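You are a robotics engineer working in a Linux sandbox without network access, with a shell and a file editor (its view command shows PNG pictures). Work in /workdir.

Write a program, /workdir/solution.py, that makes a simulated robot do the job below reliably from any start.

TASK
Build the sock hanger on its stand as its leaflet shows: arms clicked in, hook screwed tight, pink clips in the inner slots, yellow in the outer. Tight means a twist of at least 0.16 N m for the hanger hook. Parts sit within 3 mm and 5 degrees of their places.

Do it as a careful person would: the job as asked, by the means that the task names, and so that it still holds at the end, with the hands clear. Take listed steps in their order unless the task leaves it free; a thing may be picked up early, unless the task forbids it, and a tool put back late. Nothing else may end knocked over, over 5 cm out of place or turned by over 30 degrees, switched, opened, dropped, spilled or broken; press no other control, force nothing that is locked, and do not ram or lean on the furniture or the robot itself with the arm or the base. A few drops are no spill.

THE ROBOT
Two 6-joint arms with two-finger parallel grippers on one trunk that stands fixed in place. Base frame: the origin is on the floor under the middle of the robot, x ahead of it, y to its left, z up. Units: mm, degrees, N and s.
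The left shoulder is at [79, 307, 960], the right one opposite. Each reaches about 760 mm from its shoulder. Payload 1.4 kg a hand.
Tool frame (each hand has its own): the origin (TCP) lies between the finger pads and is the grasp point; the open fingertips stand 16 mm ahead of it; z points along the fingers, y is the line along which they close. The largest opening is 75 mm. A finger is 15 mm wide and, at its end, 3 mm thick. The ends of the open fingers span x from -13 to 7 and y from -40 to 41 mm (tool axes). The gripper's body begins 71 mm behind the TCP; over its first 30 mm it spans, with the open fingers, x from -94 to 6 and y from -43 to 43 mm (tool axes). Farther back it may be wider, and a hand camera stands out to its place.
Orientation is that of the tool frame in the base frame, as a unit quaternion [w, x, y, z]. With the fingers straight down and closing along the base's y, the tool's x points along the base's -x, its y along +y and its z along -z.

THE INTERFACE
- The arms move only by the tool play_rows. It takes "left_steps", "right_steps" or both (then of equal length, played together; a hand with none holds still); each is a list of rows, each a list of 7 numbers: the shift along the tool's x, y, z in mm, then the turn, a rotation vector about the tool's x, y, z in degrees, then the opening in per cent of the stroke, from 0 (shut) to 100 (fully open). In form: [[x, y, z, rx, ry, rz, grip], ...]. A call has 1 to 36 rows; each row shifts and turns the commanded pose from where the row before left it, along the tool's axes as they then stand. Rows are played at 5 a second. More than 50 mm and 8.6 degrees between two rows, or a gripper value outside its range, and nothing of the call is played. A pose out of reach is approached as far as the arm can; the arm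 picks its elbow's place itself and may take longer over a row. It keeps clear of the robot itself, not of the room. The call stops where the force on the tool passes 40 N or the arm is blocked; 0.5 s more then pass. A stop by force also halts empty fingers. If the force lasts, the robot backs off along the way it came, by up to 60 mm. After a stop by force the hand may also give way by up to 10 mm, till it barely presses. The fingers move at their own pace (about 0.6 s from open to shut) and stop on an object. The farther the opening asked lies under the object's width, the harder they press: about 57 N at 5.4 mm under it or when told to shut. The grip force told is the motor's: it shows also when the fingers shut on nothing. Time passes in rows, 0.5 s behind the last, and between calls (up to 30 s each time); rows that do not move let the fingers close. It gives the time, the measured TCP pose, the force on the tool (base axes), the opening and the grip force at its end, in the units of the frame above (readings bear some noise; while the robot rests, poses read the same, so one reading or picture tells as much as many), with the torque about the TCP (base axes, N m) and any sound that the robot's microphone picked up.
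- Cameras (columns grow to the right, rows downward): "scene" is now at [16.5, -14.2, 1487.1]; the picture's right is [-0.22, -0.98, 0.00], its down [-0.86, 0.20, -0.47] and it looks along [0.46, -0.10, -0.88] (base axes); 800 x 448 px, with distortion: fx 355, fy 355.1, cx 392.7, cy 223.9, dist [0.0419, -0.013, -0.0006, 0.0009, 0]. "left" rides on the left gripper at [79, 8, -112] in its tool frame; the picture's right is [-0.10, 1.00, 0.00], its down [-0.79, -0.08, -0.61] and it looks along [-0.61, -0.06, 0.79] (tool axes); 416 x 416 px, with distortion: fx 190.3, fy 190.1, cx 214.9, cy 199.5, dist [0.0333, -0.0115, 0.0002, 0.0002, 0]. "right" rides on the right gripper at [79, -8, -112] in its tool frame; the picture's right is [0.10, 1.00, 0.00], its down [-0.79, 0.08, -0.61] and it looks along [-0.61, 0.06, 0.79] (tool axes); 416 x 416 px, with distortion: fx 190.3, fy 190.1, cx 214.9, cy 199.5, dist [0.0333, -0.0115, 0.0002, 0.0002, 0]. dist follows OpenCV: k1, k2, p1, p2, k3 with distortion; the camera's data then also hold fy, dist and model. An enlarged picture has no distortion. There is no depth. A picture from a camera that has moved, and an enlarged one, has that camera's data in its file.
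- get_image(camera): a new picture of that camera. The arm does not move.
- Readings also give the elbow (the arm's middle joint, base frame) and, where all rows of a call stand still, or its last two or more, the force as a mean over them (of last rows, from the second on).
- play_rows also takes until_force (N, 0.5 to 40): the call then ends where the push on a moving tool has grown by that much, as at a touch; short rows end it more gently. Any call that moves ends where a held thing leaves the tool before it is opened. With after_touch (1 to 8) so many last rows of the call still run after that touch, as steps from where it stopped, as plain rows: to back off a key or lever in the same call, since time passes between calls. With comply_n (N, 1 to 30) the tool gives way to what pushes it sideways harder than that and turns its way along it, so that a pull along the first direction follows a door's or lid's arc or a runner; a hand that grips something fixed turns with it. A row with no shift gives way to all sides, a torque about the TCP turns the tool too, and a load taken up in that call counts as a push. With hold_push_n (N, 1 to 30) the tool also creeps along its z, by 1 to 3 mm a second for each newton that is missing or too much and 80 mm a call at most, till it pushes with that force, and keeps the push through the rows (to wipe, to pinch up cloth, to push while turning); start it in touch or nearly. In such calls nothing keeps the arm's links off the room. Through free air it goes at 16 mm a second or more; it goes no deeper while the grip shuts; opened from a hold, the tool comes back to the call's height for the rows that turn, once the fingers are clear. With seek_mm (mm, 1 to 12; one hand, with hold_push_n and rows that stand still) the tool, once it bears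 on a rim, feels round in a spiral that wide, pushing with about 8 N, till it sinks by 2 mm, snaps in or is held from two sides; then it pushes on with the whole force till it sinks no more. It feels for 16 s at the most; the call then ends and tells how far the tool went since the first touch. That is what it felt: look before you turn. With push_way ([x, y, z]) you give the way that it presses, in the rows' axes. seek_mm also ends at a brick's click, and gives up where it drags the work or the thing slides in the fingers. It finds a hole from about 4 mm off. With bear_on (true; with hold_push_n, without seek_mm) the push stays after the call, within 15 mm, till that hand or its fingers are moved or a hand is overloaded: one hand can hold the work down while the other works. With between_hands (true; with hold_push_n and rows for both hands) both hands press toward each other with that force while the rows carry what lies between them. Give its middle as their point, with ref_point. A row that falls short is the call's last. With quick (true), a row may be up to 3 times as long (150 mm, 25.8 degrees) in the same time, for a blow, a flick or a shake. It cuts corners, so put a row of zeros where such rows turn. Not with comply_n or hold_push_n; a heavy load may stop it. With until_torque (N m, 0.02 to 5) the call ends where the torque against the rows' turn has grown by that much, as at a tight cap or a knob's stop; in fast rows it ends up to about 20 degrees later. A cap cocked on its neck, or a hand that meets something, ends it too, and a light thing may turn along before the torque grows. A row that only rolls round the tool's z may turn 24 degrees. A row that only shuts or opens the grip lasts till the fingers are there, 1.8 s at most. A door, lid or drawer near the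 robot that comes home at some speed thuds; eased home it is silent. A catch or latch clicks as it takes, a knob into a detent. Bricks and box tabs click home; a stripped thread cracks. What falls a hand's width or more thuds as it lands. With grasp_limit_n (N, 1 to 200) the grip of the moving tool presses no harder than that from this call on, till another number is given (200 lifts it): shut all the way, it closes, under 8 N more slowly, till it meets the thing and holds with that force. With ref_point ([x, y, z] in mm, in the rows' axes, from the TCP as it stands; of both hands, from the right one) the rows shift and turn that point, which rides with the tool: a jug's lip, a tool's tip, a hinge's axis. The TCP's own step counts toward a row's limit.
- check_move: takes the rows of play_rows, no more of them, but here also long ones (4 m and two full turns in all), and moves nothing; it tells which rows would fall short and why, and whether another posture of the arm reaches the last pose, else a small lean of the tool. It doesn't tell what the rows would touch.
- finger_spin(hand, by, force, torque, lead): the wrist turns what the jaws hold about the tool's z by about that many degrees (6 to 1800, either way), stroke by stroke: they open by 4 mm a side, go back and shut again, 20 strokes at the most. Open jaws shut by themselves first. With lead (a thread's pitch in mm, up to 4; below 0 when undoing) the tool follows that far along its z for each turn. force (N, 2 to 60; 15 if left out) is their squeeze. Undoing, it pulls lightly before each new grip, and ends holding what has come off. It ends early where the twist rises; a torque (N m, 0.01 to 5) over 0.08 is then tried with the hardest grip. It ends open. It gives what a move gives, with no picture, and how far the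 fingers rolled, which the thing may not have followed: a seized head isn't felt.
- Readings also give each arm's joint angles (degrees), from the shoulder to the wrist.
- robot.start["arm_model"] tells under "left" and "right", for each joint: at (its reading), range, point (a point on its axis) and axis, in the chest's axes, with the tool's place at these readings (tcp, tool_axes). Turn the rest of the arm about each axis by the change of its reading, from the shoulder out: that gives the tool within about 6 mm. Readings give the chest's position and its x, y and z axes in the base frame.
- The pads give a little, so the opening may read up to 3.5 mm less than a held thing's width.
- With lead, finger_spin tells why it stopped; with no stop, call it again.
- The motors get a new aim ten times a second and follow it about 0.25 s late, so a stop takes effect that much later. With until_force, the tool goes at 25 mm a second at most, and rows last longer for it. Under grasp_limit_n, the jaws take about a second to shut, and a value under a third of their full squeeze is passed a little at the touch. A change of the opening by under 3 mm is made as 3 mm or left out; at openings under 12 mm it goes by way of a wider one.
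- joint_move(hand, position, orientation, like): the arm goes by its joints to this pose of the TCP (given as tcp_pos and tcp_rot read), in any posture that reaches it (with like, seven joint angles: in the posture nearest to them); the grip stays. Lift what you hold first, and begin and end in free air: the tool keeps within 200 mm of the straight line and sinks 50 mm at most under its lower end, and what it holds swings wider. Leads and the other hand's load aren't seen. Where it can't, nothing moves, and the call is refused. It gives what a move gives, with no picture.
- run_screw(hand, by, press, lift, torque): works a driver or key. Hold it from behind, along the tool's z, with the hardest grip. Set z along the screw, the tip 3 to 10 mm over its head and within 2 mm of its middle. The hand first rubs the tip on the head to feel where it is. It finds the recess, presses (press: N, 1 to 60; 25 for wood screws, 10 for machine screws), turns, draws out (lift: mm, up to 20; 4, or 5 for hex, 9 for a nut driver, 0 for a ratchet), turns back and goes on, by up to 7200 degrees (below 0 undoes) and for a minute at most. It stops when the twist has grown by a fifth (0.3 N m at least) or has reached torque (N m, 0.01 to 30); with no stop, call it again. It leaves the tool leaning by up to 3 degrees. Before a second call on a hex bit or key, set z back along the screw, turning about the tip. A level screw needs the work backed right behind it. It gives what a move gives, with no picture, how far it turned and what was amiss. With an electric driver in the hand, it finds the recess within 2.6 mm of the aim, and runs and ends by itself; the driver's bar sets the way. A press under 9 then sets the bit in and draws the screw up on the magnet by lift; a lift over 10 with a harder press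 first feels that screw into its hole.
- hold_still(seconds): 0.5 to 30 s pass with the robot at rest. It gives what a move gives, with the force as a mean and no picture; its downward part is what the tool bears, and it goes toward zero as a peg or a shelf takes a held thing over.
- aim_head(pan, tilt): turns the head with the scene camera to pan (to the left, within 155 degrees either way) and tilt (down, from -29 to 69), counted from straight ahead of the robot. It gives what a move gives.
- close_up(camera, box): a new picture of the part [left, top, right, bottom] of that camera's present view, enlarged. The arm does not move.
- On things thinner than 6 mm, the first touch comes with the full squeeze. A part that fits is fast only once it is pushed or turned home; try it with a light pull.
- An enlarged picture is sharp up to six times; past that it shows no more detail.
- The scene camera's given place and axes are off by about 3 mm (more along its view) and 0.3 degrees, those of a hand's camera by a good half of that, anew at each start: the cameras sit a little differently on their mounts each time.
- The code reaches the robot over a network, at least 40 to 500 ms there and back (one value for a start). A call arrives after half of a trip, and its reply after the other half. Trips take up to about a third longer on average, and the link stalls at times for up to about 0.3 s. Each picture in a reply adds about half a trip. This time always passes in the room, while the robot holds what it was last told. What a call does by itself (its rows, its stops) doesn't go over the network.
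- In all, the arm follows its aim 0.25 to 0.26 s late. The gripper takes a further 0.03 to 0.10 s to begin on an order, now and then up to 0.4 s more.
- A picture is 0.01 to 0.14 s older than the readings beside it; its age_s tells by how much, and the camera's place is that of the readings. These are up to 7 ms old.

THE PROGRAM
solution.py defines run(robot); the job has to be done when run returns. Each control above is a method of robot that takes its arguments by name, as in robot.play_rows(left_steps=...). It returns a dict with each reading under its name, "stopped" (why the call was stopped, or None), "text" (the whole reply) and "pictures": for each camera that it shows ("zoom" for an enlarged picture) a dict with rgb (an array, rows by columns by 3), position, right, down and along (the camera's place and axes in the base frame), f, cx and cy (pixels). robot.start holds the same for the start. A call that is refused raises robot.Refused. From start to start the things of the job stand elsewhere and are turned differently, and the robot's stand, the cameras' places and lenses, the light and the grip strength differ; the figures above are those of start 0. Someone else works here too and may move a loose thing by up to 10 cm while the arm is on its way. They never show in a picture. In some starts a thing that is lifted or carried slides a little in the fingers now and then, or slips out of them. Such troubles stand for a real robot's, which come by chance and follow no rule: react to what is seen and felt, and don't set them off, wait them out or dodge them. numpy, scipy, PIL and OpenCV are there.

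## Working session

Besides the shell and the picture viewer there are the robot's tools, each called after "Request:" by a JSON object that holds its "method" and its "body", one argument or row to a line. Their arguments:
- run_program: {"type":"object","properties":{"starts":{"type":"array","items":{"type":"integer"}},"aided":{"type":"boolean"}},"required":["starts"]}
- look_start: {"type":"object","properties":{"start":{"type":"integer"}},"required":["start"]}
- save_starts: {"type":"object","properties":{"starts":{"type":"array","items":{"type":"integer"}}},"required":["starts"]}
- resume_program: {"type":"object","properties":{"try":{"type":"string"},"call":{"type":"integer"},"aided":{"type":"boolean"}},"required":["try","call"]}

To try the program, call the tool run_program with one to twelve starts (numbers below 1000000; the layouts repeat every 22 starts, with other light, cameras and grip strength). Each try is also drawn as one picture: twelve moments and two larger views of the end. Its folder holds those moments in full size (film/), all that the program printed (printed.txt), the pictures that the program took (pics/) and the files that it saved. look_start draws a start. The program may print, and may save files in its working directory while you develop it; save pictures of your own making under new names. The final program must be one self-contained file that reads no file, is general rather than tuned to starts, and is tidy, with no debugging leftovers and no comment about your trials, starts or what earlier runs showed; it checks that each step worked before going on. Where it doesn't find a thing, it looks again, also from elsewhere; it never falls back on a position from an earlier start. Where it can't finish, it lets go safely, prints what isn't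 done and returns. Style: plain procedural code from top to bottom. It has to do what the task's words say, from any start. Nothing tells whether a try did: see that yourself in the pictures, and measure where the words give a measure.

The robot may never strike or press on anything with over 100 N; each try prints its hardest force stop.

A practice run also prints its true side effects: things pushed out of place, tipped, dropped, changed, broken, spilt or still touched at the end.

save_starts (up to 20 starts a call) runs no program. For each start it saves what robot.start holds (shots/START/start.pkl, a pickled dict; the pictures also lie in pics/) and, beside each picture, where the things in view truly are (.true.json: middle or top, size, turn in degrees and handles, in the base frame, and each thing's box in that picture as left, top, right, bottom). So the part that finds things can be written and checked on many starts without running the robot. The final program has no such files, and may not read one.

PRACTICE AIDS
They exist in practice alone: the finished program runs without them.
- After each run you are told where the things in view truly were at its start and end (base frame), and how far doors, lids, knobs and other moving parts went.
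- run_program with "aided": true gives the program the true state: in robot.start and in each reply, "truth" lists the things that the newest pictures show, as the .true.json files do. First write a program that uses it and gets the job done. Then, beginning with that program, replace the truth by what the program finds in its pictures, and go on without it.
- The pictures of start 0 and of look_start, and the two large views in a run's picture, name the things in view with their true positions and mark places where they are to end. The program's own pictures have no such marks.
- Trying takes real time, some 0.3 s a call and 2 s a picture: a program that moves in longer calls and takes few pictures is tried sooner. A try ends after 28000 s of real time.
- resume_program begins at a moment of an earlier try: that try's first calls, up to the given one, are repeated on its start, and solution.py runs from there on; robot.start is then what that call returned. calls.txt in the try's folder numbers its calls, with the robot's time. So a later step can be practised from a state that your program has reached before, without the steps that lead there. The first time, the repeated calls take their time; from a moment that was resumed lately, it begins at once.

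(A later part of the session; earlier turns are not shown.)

View /tmp/a.png

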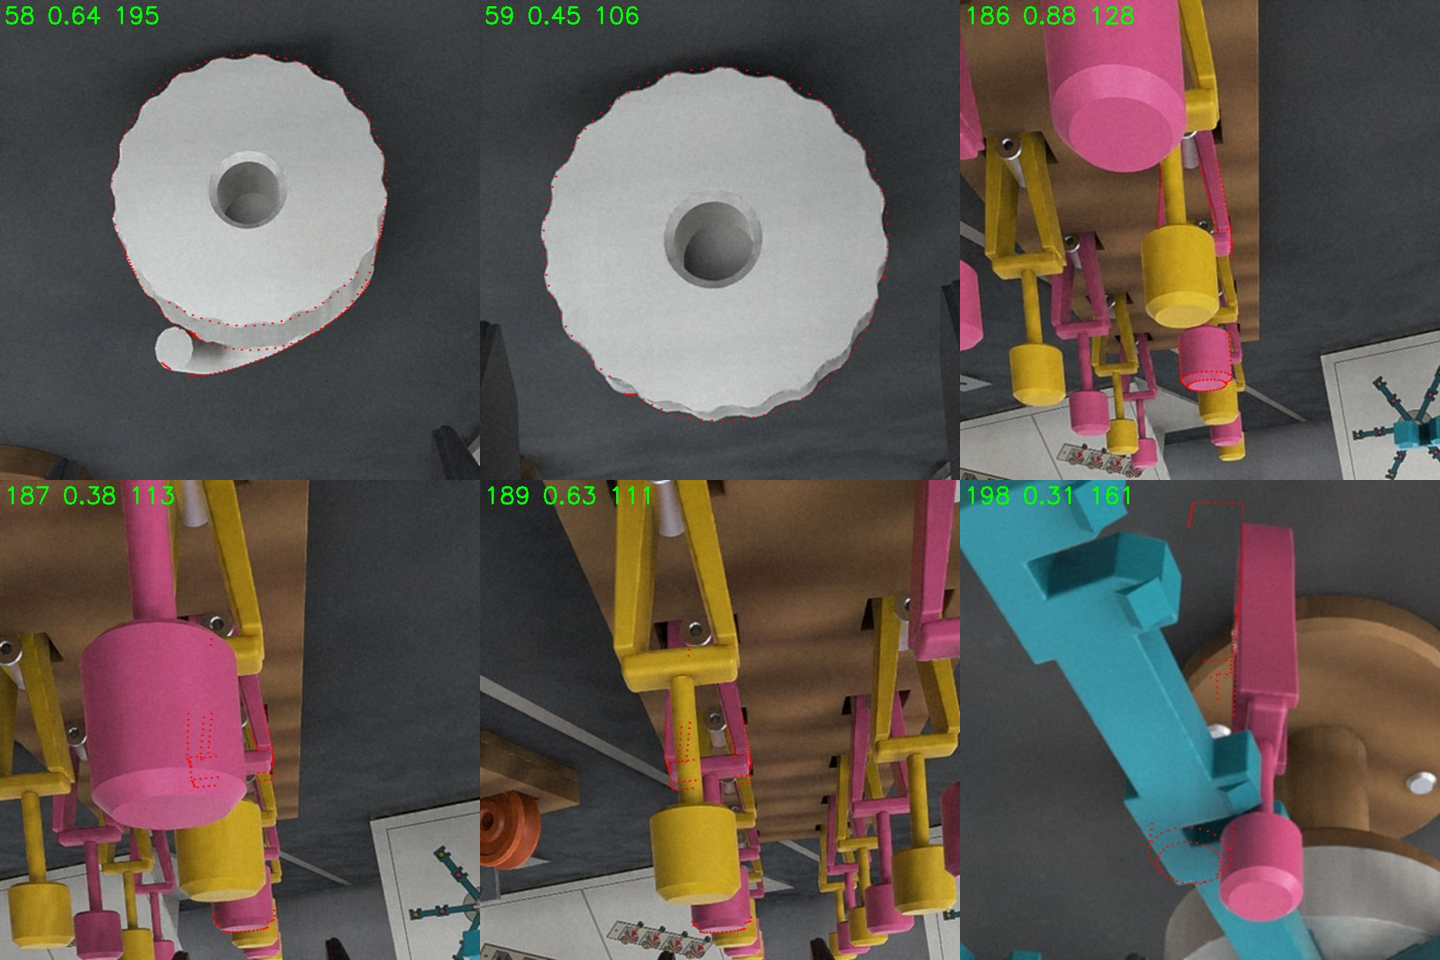

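```bash
cd /workdir; wc -l src/*; cat src/10_geom.py src/20_shape.py src/25_kit.py
```

```text
  184 src/10_geom.py
  177 src/20_shape.py
   61 src/25_kit.py
  119 src/30_fit.py
  167 src/40_move.py
   98 src/50_start.py
  126 src/55_world.py
  216 src/60_survey.py
  202 src/70_plan.py
  178 src/75_carry.py
  374 src/80_build.py
 1902 total
import functools
import itertools

import cv2
import numpy as np
from scipy.optimize import least_squares
from scipy.spatial import ConvexHull
from scipy.spatial.transform import Rotation

HANDS = ("left", "right")
SIDE = {"left": 1, "right": -1}
UP = np.array([0.0, 0.0, 1.0])
EYE = np.eye(4)


# ---------------------------------------------------------------- frames

def rot(vector):
    return cv2.Rodrigues(np.radians(np.asarray(vector, float)))[0]


def rotvec(frame):
    return np.degrees(Rotation.from_matrix(frame[:3, :3]).as_rotvec())


def pose(place=(0, 0, 0), turn=(0, 0, 0)):
    """A 4 x 4 frame from a place and a rotation vector (degrees) or matrix."""
    frame = np.eye(4)
    frame[:3, 3] = place
    frame[:3, :3] = turn if np.ndim(turn) == 2 else rot(turn)
    return frame


def spin(angle, place=(0, 0, 0)):
    return pose(place, (0, 0, angle))


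def inv(frame):
    return pose(-frame[:3, :3].T @ frame[:3, 3], frame[:3, :3].T)


def apply(frame, points):
    return np.asarray(points, float) @ frame[:3, :3].T + frame[:3, 3]


def nudged(frame, step):
    return frame @ pose(step[:3], step[3:6])


def between(first, second):
    """The step (shift and turn, in the first frame's axes) from one frame to the other."""
    step = inv(first) @ second
    return np.r_[step[:3, 3], rotvec(step)]


def raised(frame, height):
    return pose((0, 0, height)) @ frame


def backed(tool, distance):
    """A tool's pose drawn up by a distance, in the plane between its fingers."""
    return pose(unit(UP - tool[:3, 1] * tool[2, 1]) * distance) @ tool


def swung(frame, axis, angle):
    """A frame turned clockwise about the upright through a point."""
    return spin(-angle, axis) @ pose(-axis) @ frame


def size(vector):
    return float(np.linalg.norm(vector))


def unit(vector):
    return np.asarray(vector, float) / size(vector)


def bearing(vector):
    return float(np.degrees(np.arctan2(vector[1], vector[0])))


def lean(frame):
    return float(np.degrees(np.arccos(np.clip(frame[2, 2], -1, 1))))


def wrap(angle, period=360):
    return (angle + period / 2) % period - period / 2


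def tool_pose(place, heading, tilt):
    """Fingers down, leaning by tilt toward the heading; the camera trails behind them."""
    return pose(place, rot((0, 0, heading)) @ rot((0, -tilt, 0)) @ np.diag([-1.0, 1, -1]))


# ---------------------------------------------------------------- the robot's arms

JOINT_LOW = np.array([-148, -88, 28, -88, 2, -118.0])
JOINT_HIGH = np.array([173, 118, 175, 88, 178, 118.0])
FLANGE = pose((-44, 0, -166.3), np.diag([-1.0, 1, -1]))


def shoulder(hand):
    return np.array([60, 300 * SIDE[hand], 960.0])


def links(hand, q):
    """The frames of the six joints and of the tool."""
    s = SIDE[hand]
    frames = [spin(-s * q[0], shoulder(hand))]
    for place, turn in (((20, 0, 0), (0, q[1], 0)), ((0, 0, 264), (0, q[2] - 90, 0)),
                        ((245, 0, 60), (0, q[3] - 90, 0)), ((0, 0, -74), (s * (q[4] - 90), 0, 0)),
                        ((0, 0, 0), (0, 0, s * q[5]))):
        frames.append(frames[-1] @ pose(place, turn))
    return frames + [frames[-1] @ FLANGE]


def joints_for(hand, tool, longest=None):
    """The joint angles for one pose or many. Out of reach, the elbow's angle falls below its limit;
    with longest, the wrist is drawn in to that distance from the shoulder instead."""
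    s = SIDE[hand]
    wrist = tool @ inv(FLANGE)
    x, y, z = np.moveaxis(wrist[..., :3, 3] - shoulder(hand), -1, 0)
    swing = np.arctan2(y, x)
    ahead = wrist[..., 0, :3] * np.cos(swing)[..., None] + wrist[..., 1, :3] * np.sin(swing)[..., None]
    aside = wrist[..., 1, :3] * np.cos(swing)[..., None] - wrist[..., 0, :3] * np.sin(swing)[..., None]
    pitch = np.arctan2(ahead[..., 2], wrist[..., 2, 2])
    out, up = np.hypot(x, y) - 20 + 74 * np.sin(pitch), z + 74 * np.cos(pitch)
    upper, fore = 264, np.hypot(245, 60)
    span = np.clip(np.hypot(out, up), 30, longest or upper + fore - 1e-6)
    short = 0 if longest else np.maximum(0, np.hypot(out, up) - span) / 50
    q2 = np.arctan2(out, up) - np.arccos((upper ** 2 + span ** 2 - fore ** 2) / (2 * upper * span))
    q3 = np.arccos((span ** 2 - upper ** 2 - fore ** 2) / (2 * upper * fore)) + np.arctan2(60, 245)
    return np.degrees(np.stack([-s * swing, q2, q3 - short, pitch - q2 - q3 + np.pi,
                                np.pi / 2 - s * np.arcsin(np.clip(aside[..., 2], -1, 1)),
                                s * np.arctan2(aside[..., 0], aside[..., 1])], -1))


def sag(hand, q):
    """How far the arm's own weight bends its joints."""
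    frames = links(hand, q)
    masses = [(1.2, apply(frames[1], (0, 0, 140))), (1.0, apply(frames[2], (130, 0, 50))),
              (0.4, apply(frames[3], (0, 0, -50))), (0.8, apply(frames[5], (0, 0, -60)))]
    bends = np.zeros(6)
    for j, axis, softness in ((1, 1, 0.04), (2, 1, 0.06), (3, 1, 0.53), (4, 0, 1.5 * SIDE[hand])):
        arm = sum(mass * (place - frames[j][:3, 3]) for mass, place in masses[j - 1:]) * 0.00981
        bends[j] = softness * (arm[0] * frames[j][1, axis] - arm[1] * frames[j][0, axis])
    return bends


def read_pose(reply, hand):
    w, x, y, z = reply[hand + "_tcp_rot"]
    return pose(reply[hand + "_tcp_pos"], Rotation.from_quat([x, y, z, w]).as_matrix())


# ---------------------------------------------------------------- cameras

def camera_pose(picture):
    u, _, v = np.linalg.svd(np.array([picture["right"], picture["down"], picture["along"]], float).T)
    return pose(picture["position"], u @ v)


def pixels(picture, points):
    """Where points, given in the camera's frame, show in the picture."""
    points = np.atleast_2d(points)
    x, y = points[:, 0] / points[:, 2], points[:, 1] / points[:, 2]
    if "dist" in picture:
        k1, k2, p1, p2, k3 = picture["dist"]
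        r = np.minimum(x * x + y * y, 2.5)
        g = 1 + k1 * r + k2 * r * r + k3 * r ** 3
        x, y = x * g + 2 * p1 * x * y + p2 * (r + 2 * x * x), y * g + p1 * (r + 2 * y * y) + 2 * p2 * x * y
    return np.c_[picture["f"] * x + picture["cx"], picture.get("fy", picture["f"]) * y + picture["cy"]]


def rays(picture, spots):
    """Directions, in the camera's frame, through spots of the picture."""
    lens = np.array([[picture["f"], 0, picture["cx"]], [0, picture.get("fy", picture["f"]), picture["cy"]], [0, 0, 1.0]])
    flat = cv2.undistortPoints(np.array(spots, float).reshape(-1, 1, 2), lens, np.array(picture.get("dist", [0] * 5), float))
    return np.c_[flat[:, 0], np.ones(len(flat))]


def on_level(picture, camera, spots, height):
    ways = rays(picture, spots) @ camera[:3, :3].T
    return camera[:3, 3] + ways * ((height - camera[2, 3]) / ways[:, 2:])


# ---------------------------------------------------------------- shapes
# A shape is (edges, solids). A row of edges holds a point, the edge's direction, the normals
# of its two faces and whether these belong to one curved face. A solid is a set of half spaces.

def solid(points):
    return np.unique(ConvexHull(np.asarray(points, float)).equations.round(5), axis=0)


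def column(outline, bottom, top):
    return [(x, y, z) for x, y in outline for z in (bottom, top)]


def circle(radius, count=48):
    angle = np.arange(count) * 2 * np.pi / count
    return np.c_[radius * np.cos(angle), radius * np.sin(angle)]


def oblong(x0, x1, y0, y1):
    return [(x0, y0), (x1, y0), (x1, y1), (x0, y1)]


def edge(start, end, first, second, curved=False):
    start, end = np.array(start, float), np.array(end, float)
    count = max(1, round(size(end - start) / 1.2))
    return [[*(start + (end - start) * (i + 0.5) / count), *unit(end - start), *first, *second, curved]
            for i in range(count)]


def prism(outline, bottom, top, lid=True, foot=True, sides=True):
    corners = np.array(outline, float)
    runs = np.roll(corners, -1, 0) - corners
    normals = [unit((run[1], -run[0], 0)) for run in runs]
    rows = []
    for i, (a, b) in enumerate(zip(corners, corners + runs)):
        if lid:
            rows += edge((*a, top), (*b, top), UP, normals[i])
        if foot:
            rows += edge((*a, bottom), (*b, bottom), -UP, normals[i])
        if sides:
            rows += edge((*a, bottom), (*a, top), normals[i - 1], normals[i], normals[i - 1] @ normals[i] > 0.85)
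    return np.array(rows)


def slab(outline, bottom, top, **which):
    return prism(outline, bottom, top, **which), [solid(column(outline, bottom, top))]


def drum(radius, bottom, top, count=48, **which):
    return prism(circle(radius, count), bottom, top, **which), [solid(column(circle(radius, 16), bottom, top))]


def placed(shape, frame):
    edges = shape[0].copy()
    edges[:, :3] = apply(frame, edges[:, :3])
    for k in (3, 6, 9):
        edges[:, k:k + 3] = edges[:, k:k + 3] @ frame[:3, :3].T
    back = inv(frame)
    return edges, [s @ back for s in shape[1]]


def joined(*shapes):
    return np.vstack([s[0] for s in shapes]), [part for s in shapes for part in s[1]]


def hub_shape():
    """Origin: the middle of the hub's top face; the pockets lie at multiples of 60 degrees."""
    mouth = prism(oblong(14.8, 33.3, -6.35, 6.35), -1, 0, foot=False, sides=False)
    mouth[:, 9:12] = UP
    return joined(drum(38, -17.7, 0, 96), drum(12, 0, 9.7, foot=False), drum(3, 9.7, 20.5, 24, foot=False, lid=False),
                  *[placed((mouth, []), spin(60 * k)) for k in range(6)])


def stand_shape():
    return joined(drum(42, -89.3, -81.4, 96), drum(32.5, -26.6, -17.7, 64, lid=False),
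                  drum(12, -81.4, -26.6, lid=False, foot=False))


def arm_shape():
    """Origin: on the hub's axis, level with the bar's underside; x runs outward."""
    def slot(x):
        return [(x - 11, -6), (x - 11, -12), (x - 5.5, -12), (x - 2.55, -7), (x - 2.55, 2.55), (x + 2.55, 2.55),
                (x + 2.55, -7), (x + 5.5, -12), (x + 11, -12)]
    outline = ([(15, -6)] + slot(76) + [(87, -6)] + slot(125)
               + [(136, 9), (114, 9), (114, 6), (87, 6), (87, 9), (65, 9), (65, 6), (15, 6)])
    peg, point = oblong(15, 33, -6, 6), oblong(16.5, 31.5, -4.5, 4.5)
    edges = np.vstack([prism(outline, 0, 9), prism(peg, -8.7, 0, lid=False, foot=False),
                       prism(point, -10.3, 0, lid=False, sides=False)])
    solids = [solid(column(oblong(15, 73.4, -6, 6), 0, 9)), solid(column(oblong(78.6, 122.4, -6, 6), 0, 9)),
              solid(column(peg, -8.7, 0) + column(point, -10.3, 0))]
    for x in (76, 125):
        solids.append(solid(column(oblong(x - 11, x + 11, 2.55, 9), 0, 9)))
        solids += [solid(column([(x + s * 11, -12), (x + s * 5.5, -12), (x + s * 2.55, -7), (x + s * 2.55, 9),
                                 (x + s * 11, 9)], 0, 9)) for s in (1, -1)]
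    return edges, solids


def bevel(radius, bottom, top):
    """The upper rim of a chamfer."""
    rim = prism(circle(radius, 32), bottom, top, foot=False, sides=False)
    rim[:, 9:12] = (rim[:, 9:12] + UP) / np.sqrt(2)
    return rim, [solid(column(circle(radius, 16), bottom, top))]


def hook_shape():
    """Origin: the middle of the collar's underside; the open side of the loop faces x."""
    parts = [drum(18.95, 0, 12.5), bevel(15.45, 12.5, 15.9)]
    for a, b in zip(WIRE, WIRE[1:]):
        way = unit(b - a)
        parts.append(placed(drum(4, 0, size(b - a), 16, lid=False, foot=False),
                            pose(a, np.c_[np.cross((0, 1, 0), way), (0, 1, 0), way])))
    return joined(*parts)


def clip_shape():
    """Origin: the middle of the head's underside; x runs along the crossbar."""
    outline = [(1.7, -47.4), (0.3, -53), (0.3, -74), (3.85, -74), (6.2, -62.5), (5.75, -49.4), (8.85, -23.4), (6.1, -23.4)]
    edges = prism(outline, -4.85, 4.85)
    solids = [solid(column(part, -4.85, 4.85)) for part in ([outline[0]] + outline[5:], outline[:6])]
    leg = placed((edges[(edges[:, 0] > 1.69) | (edges[:, 1] < -73.9)], solids), pose(turn=(90, 0, 0)))
    return joined(drum(6.5, 0, 10.7, 32), bevel(5, 10.7, 12.25), drum(1.8, -19.6, 0, 16, lid=False, foot=False),
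                  slab(oblong(-8.6, 8.6, -2.5, 2.5), -23.9, -19.6), leg, placed(leg, spin(180)))


def block_shape():
    """Origin: the middle of the underside; the holes stand in two rows along y."""
    mouth = prism(oblong(-8.65, 8.65, -5.8, 5.8), 29, 30, foot=False, sides=False)
    mouth[:, 9:12] = UP
    return joined(slab(oblong(-40, 40, -130, 130), 0, 30), *[placed((mouth, []), pose((*hole[:2, 3], 0))) for hole in HOLES])


def depth_in(points, solids):
    """How far each point is outside of the solids; inside it is below zero."""
    return np.min([(points @ planes[:, :3].T + planes[:, 3]).max(1) for planes in solids], axis=0)


def cloud(shape, gap):
    """Points spread through a shape's bulk."""
    corners = shape[0][:, :3]
    grid = np.stack(np.meshgrid(*[np.linspace(a + 0.2, b - 0.2, int((b - a) / gap) + 2)
                                  for a, b in zip(corners.min(0), corners.max(0))]), -1).reshape(-1, 3)
    return grid[depth_in(grid, shape[1]) < 0]


def hand_parts(opening):
    """The corners of the two fingers, the gripper's body, its motor and its camera, in the tool's frame."""
    outline = [(5.5, 16, 2.8), (-6, 16, 2.8), (6, -11, 8), (-30, -11, 8), (8, -62, 26), (-90, -62, 26), (-75, -45, 18)]
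    fingers = [[(x, s * (opening / 2 + y), z) for x, z, thick in outline for y in (0, thick)] for s in (1, -1)]
    return fingers + [column(oblong(-94, 8, -45, 45), -100, -62), column(circle(36, 12) - (44, 0), -200, -100),
                      apply(pose((79, 0, -112), (0, -37.7, 0)), column(oblong(-15, 15, -23, 23), -28, 2)),
                      column(oblong(-8, 79, -12, 12), -140, -130)]


def skin(corners, gap):
    """Points spread over the faces of a convex body."""
    corners, points = np.array(corners, float), []
    for a, b, c in corners[ConvexHull(corners).simplices]:
        n = int(2 * max(size(b - a), size(c - a), size(c - b)) / gap) + 1
        points += [a + (b - a) * i / n + (c - a) * j / n for i in range(n + 1) for j in range(n + 1 - i)]
    points = np.array(points)
    return np.vstack([corners, points[np.unique(np.round(points / gap), axis=0, return_index=True)[1]]])


def fingertip_shape(opening):
    """The fingertips' outline as the hand's own camera sees it."""
    line = np.array([(-17.2, 0.06, 3.2), (-5.9, 0.12, 16), (5.1, 0.12, 15.65), (5.1, 2.8, 15.45), (5.1, 7.5, -10.8)])
    lines = [(line + (0, opening / 2, 0)) * (1, s, 1) for s in (1, -1)]
    return np.array([row for line in lines for a, b in zip(line, line[1:]) for row in edge(a, b, UP, -UP)]), []


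WIRE = np.array([(0, 0, 16), (0, 0, 26), (-1.9, 0, 31)]
                + [(18 * np.cos(a), 0, 54 + 18 * np.sin(a)) for a in np.radians(np.linspace(223, -3, 11))])
HOLES = [pose((x, y, 80.5)) for x in (-22, 22) for y in range(-110, 111, 44)]
LEAFLET_FACE = pose(turn=(60, 0, 0))
LEAFLET = placed(slab(oblong(-210, 210, 0, 297), -1, 0, foot=False, sides=False), LEAFLET_FACE)
HUB, STAND, ARM, HOOK, CLIP, BLOCK = hub_shape(), stand_shape(), arm_shape(), hook_shape(), clip_shape(), block_shape()



# ---------------------------------------------------------------- the parts of the kit
# rests: a part's frames over a spot of the table, one for each way in which it can lie there.
# grips: the tool's frames in the part's frame, by heading and tilt; fine tells which leave the part untouched.
# odd: grips that only serve to move a part which lies awkwardly.

TABLE, HUB_TOP = 720.0, 809.5
TILTS = np.arange(-160, 161, 5)
ODD_THICK, ODD_WIDE = (3, 17), 27


def resting(shape, middle, up, height=0):
    up = unit(up)
    axis = np.cross(up, UP) if abs(up[2]) < 0.9999 else (1, 0, 0)
    frame = pose(turn=unit(axis) * np.degrees(np.arccos(up[2]))) @ pose(-np.array(middle))
    return raised(frame, height - apply(frame, shape[0][:, :3])[:, 2].min())


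def part(shape, middle, ups, gap=1.6):
    return dict(shape=shape, bulk=cloud(shape, gap), points=cloud(shape, 2.2 * gap), middle=np.array(middle, float),
                rests=[resting(shape, middle, up[:3], *up[3:]) for up in ups])


def pinch(spot, heading, tilt):
    """The tool's pose with the fingertips' middle on a spot, but no part of them over 5.5 mm below it."""
    tool = tool_pose(spot, heading, tilt) @ pose((0, 0, -12))
    return raised(tool, max(0, spot[2] - 5.5 - apply(tool, [(5.5, 0, 16), (-6, 0, 16)])[:, 2].min()))


def untouched(shape, frames, width):
    """For each grip, whether the hand, opened so wide, is clear of the part."""
    solids, points = [solid(corners) for corners in hand_parts(width)], shape[0][::4, :3]
    return np.array([min(depth_in(p, solids[:2]).min(), depth_in(p, solids[2:]).min() - 4) > 0
                     for p in (apply(inv(grip), points) for grip in frames)])


def grips(shape, spot, headings, thick, wide):
    """Grips on a spot where the part is so thick; the fingers come so wide apart."""
    frames = np.array([[pinch(spot, heading, tilt) for tilt in TILTS] for heading in headings])
    return dict(grips=frames, fine=np.array([untouched(shape, row, thick + 0.8) for row in frames]),
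                spot=np.array(spot, float), thick=(thick - 4, thick + 1.5), wide=wide)


def odd_grips(shape, spots):
    """Grips from all round on thin stretches that run along the part's x."""
    frames = np.array([pose(spot, (roll, 0, 0)) @ pinch((0, 0, 1.5), heading, tilt) for spot in spots
                       for roll in range(0, 360, 15) for heading in (0, 180) for tilt in range(-45, 61, 15)])
    return frames[untouched(shape, frames, ODD_THICK[1]) & untouched(shape, frames, ODD_WIDE)]


KIT = dict(arm=dict(part(ARM, (75, 0, 0), [(0, 0, 1, 7.2), (-0.098, 0, 1), (0, 0, -1), (0, 1, 0), (0, -1, 0)]),
                    **grips(ARM, (27, 0, 8.3), (0, 180), 12, 28), odd=odd_grips(ARM, [(x, 0, 4.5) for x in (27, 50, 100)])),
           hook=dict(part(HOOK, (0, 0, 10), [(0, 0, 1), (0.29, -0.94, -0.19), (0.29, 0.94, -0.19)]),
                     **grips(HOOK, (0, 0, 8.2), range(0, 360, 10), 38, 64), odd=odd_grips(HOOK, [(0, 0, 71.5)])),
           pink=dict(part(CLIP, (0, 0, -30), [(0, 1, -0.02), (1, 0, -0.07)]),
                     **grips(CLIP, (0, 0, 8.2), range(0, 360, 10), 13, 30)),
           block=part(BLOCK, (0, 0, 0), [(0, 0, 1)], 3.5))
KIT["yellow"] = KIT["pink"]
COUNTS = dict(arm=6, hook=1, pink=6, yellow=6)
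HUB_POINTS = cloud(joined(HUB, STAND), 1.8)
```

```bash
cd /workdir; cat src/30_fit.py src/40_move.py
```

```text
# ---------------------------------------------------------------- fitting shapes to pictures
# "view" is a shape's frame in the camera's frame; "cover" lists solids, in the camera's frame, that may hide it.

def hidden(points, eye, solids, margin):
    hit = np.zeros(len(points), bool)
    ways = eye - points
    for planes in solids:
        depth, rate = points @ planes[:, :3].T + planes[:, 3] - margin, ways @ planes[:, :3].T
        cross = -depth / np.where(rate == 0, 1e-9, rate)
        hit |= np.where(rate < 0, cross, 0).max(1).clip(0) < np.where(rate >= 0, cross, 1).min(1).clip(None, 1)
    return hit


def in_sight(picture, shape, view, cover=(), border=4):
    """The edge points that should show: their rows, spots and normals in the picture."""
    edges = shape[0]
    eye = inv(view)[:3, 3]
    ways = eye - edges[:, :3]
    ways /= np.linalg.norm(ways, axis=1)[:, None]
    a, b = (ways * edges[:, 6:9]).sum(1), (ways * edges[:, 9:12]).sum(1)
    points = apply(view, edges[:, :3])
    rows = np.flatnonzero(((a * b < 0) | ((edges[:, 12] == 0) & (np.minimum(a, b) > 0.15))) & (points[:, 2] > 20))
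    spots = pixels(picture, points[rows])
    rows = rows[((spots > border) & (spots < np.array(picture["rgb"].shape[1::-1]) - border)).all(1)]
    rows = rows[~hidden(edges[rows, :3], eye, shape[1], -0.15)]
    rows = rows[~hidden(points[rows], np.zeros(3), cover, 1.0)]
    spots = pixels(picture, points[rows])
    along = pixels(picture, apply(view, edges[rows, :3] + 0.3 * edges[rows, 3:6])) - spots
    length = np.linalg.norm(along, axis=1)
    plain = length * points[rows, 2] > 0.06 * picture["f"]
    return rows[plain], spots[plain], (along[plain] / length[plain, None])[:, ::-1] * (-1, 1)


def toned(picture):
    """The picture smoothed, with its dark parts lifted."""
    if "toned" not in picture:
        picture["toned"] = 14 * np.sqrt(cv2.GaussianBlur(picture["rgb"].astype(np.float32), (0, 0), 0.8) + 20)
    return picture["toned"]


def nearest_edges(picture, spots, normals, span):
    """How far along its normal each spot is from an edge of the picture, and that edge's weight."""
    steps = np.arange(-span - 1, span + 1.01, 0.5)
    profile = 0
    for side in (-1.5, 0, 1.5):
        grid = ((spots + side * normals[:, ::-1] * (1, -1))[:, None] + steps[None, :, None] * normals[:, None]).astype(np.float32)
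        profile = profile + cv2.remap(toned(picture), grid[..., 0], grid[..., 1], cv2.INTER_LINEAR, borderMode=cv2.BORDER_REPLICATE) / 3
    slope, steps = np.linalg.norm(profile[:, 2:] - profile[:, :-2], axis=2), steps[1:-1]
    peaks = (slope[:, 1:-1] >= slope[:, :-2]) & (slope[:, 1:-1] > slope[:, 2:])
    merit = peaks * np.minimum(slope[:, 1:-1], 18) * np.exp(-(steps[1:-1] / span) ** 2)
    i, j = np.arange(len(spots)), merit.argmax(1) + 1
    a, b, c = slope[i, j - 1], slope[i, j], slope[i, j + 1]
    offsets = steps[j] + np.clip(0.25 * (a - c) / np.minimum(a - 2 * b + c, -1e-6), -0.5, 0.5)
    return offsets, np.clip((b - 2) / 8, 0, 1) * (merit.max(1) > 0)


def refine(picture, shape, view, cover=(), give=(10, 10, 10, 6, 6, 6), spans=(8, 6, 4, 3, 2, 2)):
    """Pulls a shape onto the picture's edges; give is how far (mm, degrees) it may be from view.

    Returns the new view, the share of its edges found, their count and the fit's information matrix."""
    step, stiffness = np.zeros(6), np.diag(1 / np.array(give, float) ** 2)
    for span in spans:
        now = nudged(view, step)
        rows, spots, normals = in_sight(picture, shape, now, cover)
        if len(rows) < 12:
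            return dict(view=view, share=0.0, count=0, info=np.zeros((6, 6)))
        offsets, weights = nearest_edges(picture, spots, normals, span)
        points = shape[0][rows, :3]
        slopes = np.array([((pixels(picture, apply(nudged(view, step + d), points)) - spots) * normals).sum(1) / 0.01
                           for d in np.eye(6) * 0.01]).T
        change, scale = np.zeros(6), max(0.5, span / 4)
        for k in range(8):
            trust = 0.3 * weights / (1 + ((slopes @ change - offsets) / (scale * (3 if k < 2 else 1))) ** 2)
            info = slopes.T @ (slopes * trust[:, None])
            change = np.linalg.solve(info + stiffness, slopes.T @ (trust * offsets) - stiffness @ step)
        step = step + change
    share = float(np.mean((abs(slopes @ change - offsets) < 1.2) & (weights > 0.15)))
    return dict(view=nudged(view, step), share=share, count=len(rows), info=info)


def edge_maps(picture, shrink):
    """For eight directions, how plainly the shrunk picture has an edge across each."""
    key = ("maps", shrink)
    if key not in picture:
        small = cv2.resize(toned(picture), None, fx=1 / shrink, fy=1 / shrink, interpolation=cv2.INTER_AREA)
        dx, dy = cv2.Sobel(small, cv2.CV_32F, 1, 0) / 4, cv2.Sobel(small, cv2.CV_32F, 0, 1) / 4
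        slope = np.array([np.linalg.norm(dx * np.cos(a) + dy * np.sin(a), axis=2) for a in np.arange(8) * np.pi / 8], np.float32)
        plain = np.clip((slope - 2 * np.roll(slope, 4, 0) - 2) / 25, 0, 1)
        picture[key] = np.array([cv2.GaussianBlur(m, (0, 0), 1.0) for m in plain - 0.5 * plain.mean(0)])
    return picture[key]


def slide(picture, shape, view, cover, reach, shrink):
    """The best of all sideways shifts of a view, up to reach pixels: its merit and the shifted view."""
    rows, spots, normals = in_sight(picture, shape, view, cover, -reach / 2)
    if len(rows) < 12:
        return -1.0, view
    pick = np.linspace(0, len(rows) - 1, min(len(rows), 240)).astype(int)
    n = int(reach / shrink) + 1
    maps = np.pad(edge_maps(picture, shrink), ((0, 0), (2 * n + 2,) * 2, (2 * n + 2,) * 2))
    cells = np.round((spots[pick] + 0.5) / shrink - 0.5).astype(int) + n + 2
    ways = np.round(np.arctan2(normals[pick, 1], normals[pick, 0]) * 8 / np.pi).astype(int) % 8
    merit = sum(maps[k, y:y + 2 * n + 1, x:x + 2 * n + 1] for k, (x, y) in zip(ways, cells)) / len(pick)
    shift = (np.array(np.unravel_index(merit.argmax(), merit.shape)[::-1]) - n) * shrink
    middle = apply(view, shape[0][rows, :3]).mean(0)
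    way = rays(picture, pixels(picture, middle) + shift)[0]
    return float(merit.max() * np.sqrt(len(rows))), pose(unit(way) * size(middle) - middle) @ view


def search(picture, shape, views, reach, cover=(), give=(10, 10, 10, 6, 6, 6), grain=1.2):
    """The best fit among several guessed views, each of which may be off sideways by reach (mm)."""
    scale = picture["f"] / apply(views[0], shape[0][:, :3].mean(0))[2]
    shrink = int(np.clip(round(grain * scale), 1, 8))
    tries = sorted((slide(picture, shape, v, cover, reach * scale, shrink) for v in views), key=lambda t: -t[0])
    spans = [s for s in (12, 8, 6, 4) if s <= 2 * shrink + 2] + [3, 3, 2, 2]
    fits = [refine(picture, shape, view, cover, give, spans) for _, view in tries[:2 + len(tries) // 8]]
    return max(fits, key=lambda fit: (fit["share"] - 0.3) * fit["count"])


# ---------------------------------------------------------------- where the hands truly are
# Each arm's errors: six joint offsets, the shoulder's shift (3) and lean (2), the camera's turn (3).

USUAL_ERRORS = np.array([0, 0, 0, 0, 0, 0, 2.1, 0, -2.2, 0, -1.0, 0, 0, 0])
ERROR_SPREAD = np.array([1, 0.6, 0.7, 2.5, 1.5, 2.5, 8, 5, 3, 0.15, 0.3, 0.15, 0.15, 0.15])
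DEAD_BAND = np.array([0.05, 0.22, 0.1, 0.2, 0.23, 0.25])

now = {}


class Trouble(Exception):
    """A step that did not work out."""


def footing(hand, errors):
    return pose(shoulder(hand) + errors[6:9], (*errors[9:11], 0)) @ pose(-shoulder(hand))


def true_pose(hand, reading, errors=None):
    errors = now["errors"][hand] if errors is None else errors
    q = joints_for(hand, reading)
    return footing(hand, errors) @ links(hand, q + errors[:6] + sag(hand, q))[-1] @ inv(links(hand, q)[-1]) @ reading


def reading_for(hand, tool):
    """What the motors will read when the tool is truly at this pose."""
    errors = now["errors"][hand]
    tool = inv(footing(hand, errors)) @ tool
    q = joints_for(hand, tool)
    return links(hand, q - errors[:6] - sag(hand, q))[-1] @ inv(links(hand, q)[-1]) @ tool


def reserve(hand, tool):
    """Degrees left to a joint's limit or mm to the trunk, for one pose or many; below zero it is out of reach."""
    errors = now["errors"][hand]
    q = joints_for(hand, inv(footing(hand, errors)) @ tool) - errors[:6]
    ahead = (tool[..., 0, :] @ np.array([(-44, 0, -166, 1), (-44, 0, -100, 1), (79, 0, -112, 1)]).T - (240, 246, 188)).min(-1)
    return np.minimum(np.minimum(q - JOINT_LOW, JOINT_HIGH - q).min(-1), ahead)


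def where(hand):
    return true_pose(hand, read_pose(now["reply"], hand))


def mount(hand, errors=None):
    """The hand's camera in its tool's frame."""
    return now["mount"][hand] @ pose(turn=(now["errors"][hand] if errors is None else errors)[11:14])


def learn_from(hand, fit):
    """Adds a sight of the hub to what is known of an arm's errors."""
    noise = np.linalg.inv(fit["info"] + 1e-6 * np.eye(6)) + np.diag([0.6, 0.6, 0.4, 0.07, 0.07, 0.12]) ** 2
    sights = now["sights"][hand]
    sights.append((read_pose(now["reply"], hand), fit["view"], now["hub"], np.linalg.cholesky(np.linalg.inv(noise)).T))

    def misses(errors):
        return np.concatenate([weigh @ between(view, inv(true_pose(hand, reading, errors) @ mount(hand, errors)) @ hub)
                               for reading, view, hub, weigh in sights])

    errors = now["errors"][hand]
    slopes = np.array([(misses(errors + d) - misses(errors)) / 0.01 for d in np.eye(14) * 0.01]).T
    for _ in range(4):
        miss = misses(errors)
        trust = np.repeat(1 / (1 + (miss.reshape(-1, 6) ** 2).sum(1) / 25), 6) if len(sights) > 3 else np.ones(len(miss))
        errors = errors - np.linalg.solve(slopes.T @ (slopes * trust[:, None]) + np.diag(ERROR_SPREAD ** -2.0),
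                                          slopes.T @ (trust * miss) + (errors - USUAL_ERRORS) / ERROR_SPREAD ** 2)
    now["errors"][hand] = errors


# ---------------------------------------------------------------- moving

def opening(hand):
    return now["reply"][hand + "_opening"]


def force(hand):
    return np.array(now["reply"][hand + "_wrist_force"], float)


def play(hand, steps, **options):
    """Plays steps (tool axes) and tells whether all of them were played."""
    rows = [[*map(float, step), float(np.clip(now["width"][hand] / 0.75, 0, 100))] for step in steps]
    for i in range(0, len(rows), 36):
        now["reply"] = now["robot"].play_rows(**{hand + "_steps": rows[i:i + 36]}, **options)
        if now["reply"]["stopped"] or "out of reach" in now["reply"]["text"]:
            return False
    return True


def steps_along(start, poses, pace, turn):
    steps = []
    for end in poses:
        whole = between(start, end)
        count = max(1, int(np.ceil(max(size(whole[:3]) / pace, size(whole[3:]) / turn))))
        frames = [nudged(start, whole * i / count) for i in range(count + 1)]
        steps += [between(a, b) for a, b in zip(frames, frames[1:])]
        start = end
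    return steps


def move(hand, *poses, pace=40, turn=8, rest=1, **options):
    """Takes the tool through true poses and tells whether it got there. The command leads each joint by its friction."""
    aims = [read_pose(now["reply"], hand)] + [reading_for(hand, p) for p in poses]
    q = joints_for(hand, np.array(aims))
    lead = np.clip(3 * (q[-1] - q[-2]), -DEAD_BAND, DEAD_BAND)
    start, aims[-1] = links(hand, q[0] + now["slack"][hand])[-1], links(hand, q[-1] + lead)[-1]
    done = play(hand, steps_along(start, aims[1:], pace, turn) + [np.zeros(6)] * rest, **options)
    lag = q[-1] - joints_for(hand, read_pose(now["reply"], hand))
    now["slack"][hand] = (lead + 0.5 * lag * (abs(lag).max() < 2.5)) * done
    return done or not now["reply"]["stopped"] and abs(between(where(hand), poses[-1])).max() < 4


def wind(hand, angle, **options):
    """Swings the tool clockwise about the hub's axis, in steps that do not strain against what it holds."""
    start, axis, count = where(hand), now["hub"][:3, 3], int(abs(angle) / 6) + 1
    aims = [reading_for(hand, swung(start, axis, angle * i / count)) for i in range(count + 1)]
    now["slack"][hand] = np.zeros(6)
    return play(hand, steps_along(aims[0], aims[1:], 40, 8) + [np.zeros(6)], **options)


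def settle(hand, target, within=0.6, tries=5):
    """In free air: works off what the soft joints leave between the tool and its target."""
    for _ in range(tries):
        miss = between(where(hand), target)
        if size(miss[:3]) < within and size(miss[3:]) < within:
            break
        move(hand, target, pace=20)


def set_width(hand, width, rest=4, **options):
    now["width"][hand] = width
    play(hand, [np.zeros(6)] * rest, **options)


# ---------------------------------------------------------------- looking

def close_up(camera, points, margin=6):
    """An enlarged picture that holds points given in the camera's frame."""
    lens = now["lens"][camera]
    frame = np.array(lens["rgb"].shape[1::-1], float)
    spots = pixels(lens, points[points[:, 2] > 20]).clip(0, frame)
    box = frame * np.clip(np.max((np.ptp(spots, axis=0) + 2 * margin) / frame), 1 / 6, 1)
    corner = np.clip((spots.min(0) + spots.max(0) - box) / 2, 0, frame - box)
    return now["robot"].close_up(camera=camera, box=[int(round(v)) for v in (*corner, *(corner + box))])["pictures"]["zoom"]


def eye_of(camera):
    return now["scene"] if camera == "scene" else where(camera) @ mount(camera)


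def own_fingers(hand):
    return [solid(corners) @ mount(hand) for corners in hand_parts(opening(hand))[:3]]


def sight(camera, shape, guesses, reach, give, cover=(), focus=None):
    """Fits a shape near its guessed frames, off by up to reach (mm); cover lists solids in the base frame."""
    eye = eye_of(camera)
    views = [inv(eye) @ guess for guess in guesses]
    points = np.vstack([apply(view, shape[0][::5, :3] if focus is None else focus) for view in views])
    if np.median(points[:, 2]) < 40:
        return dict(frame=guesses[0], view=views[0], share=0.0, count=0, info=np.zeros((6, 6)))
    picture = close_up(camera, points, 3 + reach * now["lens"][camera]["f"] / np.median(points[:, 2]))
    cover = [part @ eye for part in cover] + (own_fingers(camera) if camera in HANDS else [])
    fit = search(picture, shape, views, reach, cover, give)
    return dict(fit, frame=eye @ fit["view"], picture=picture, cover=cover)
```

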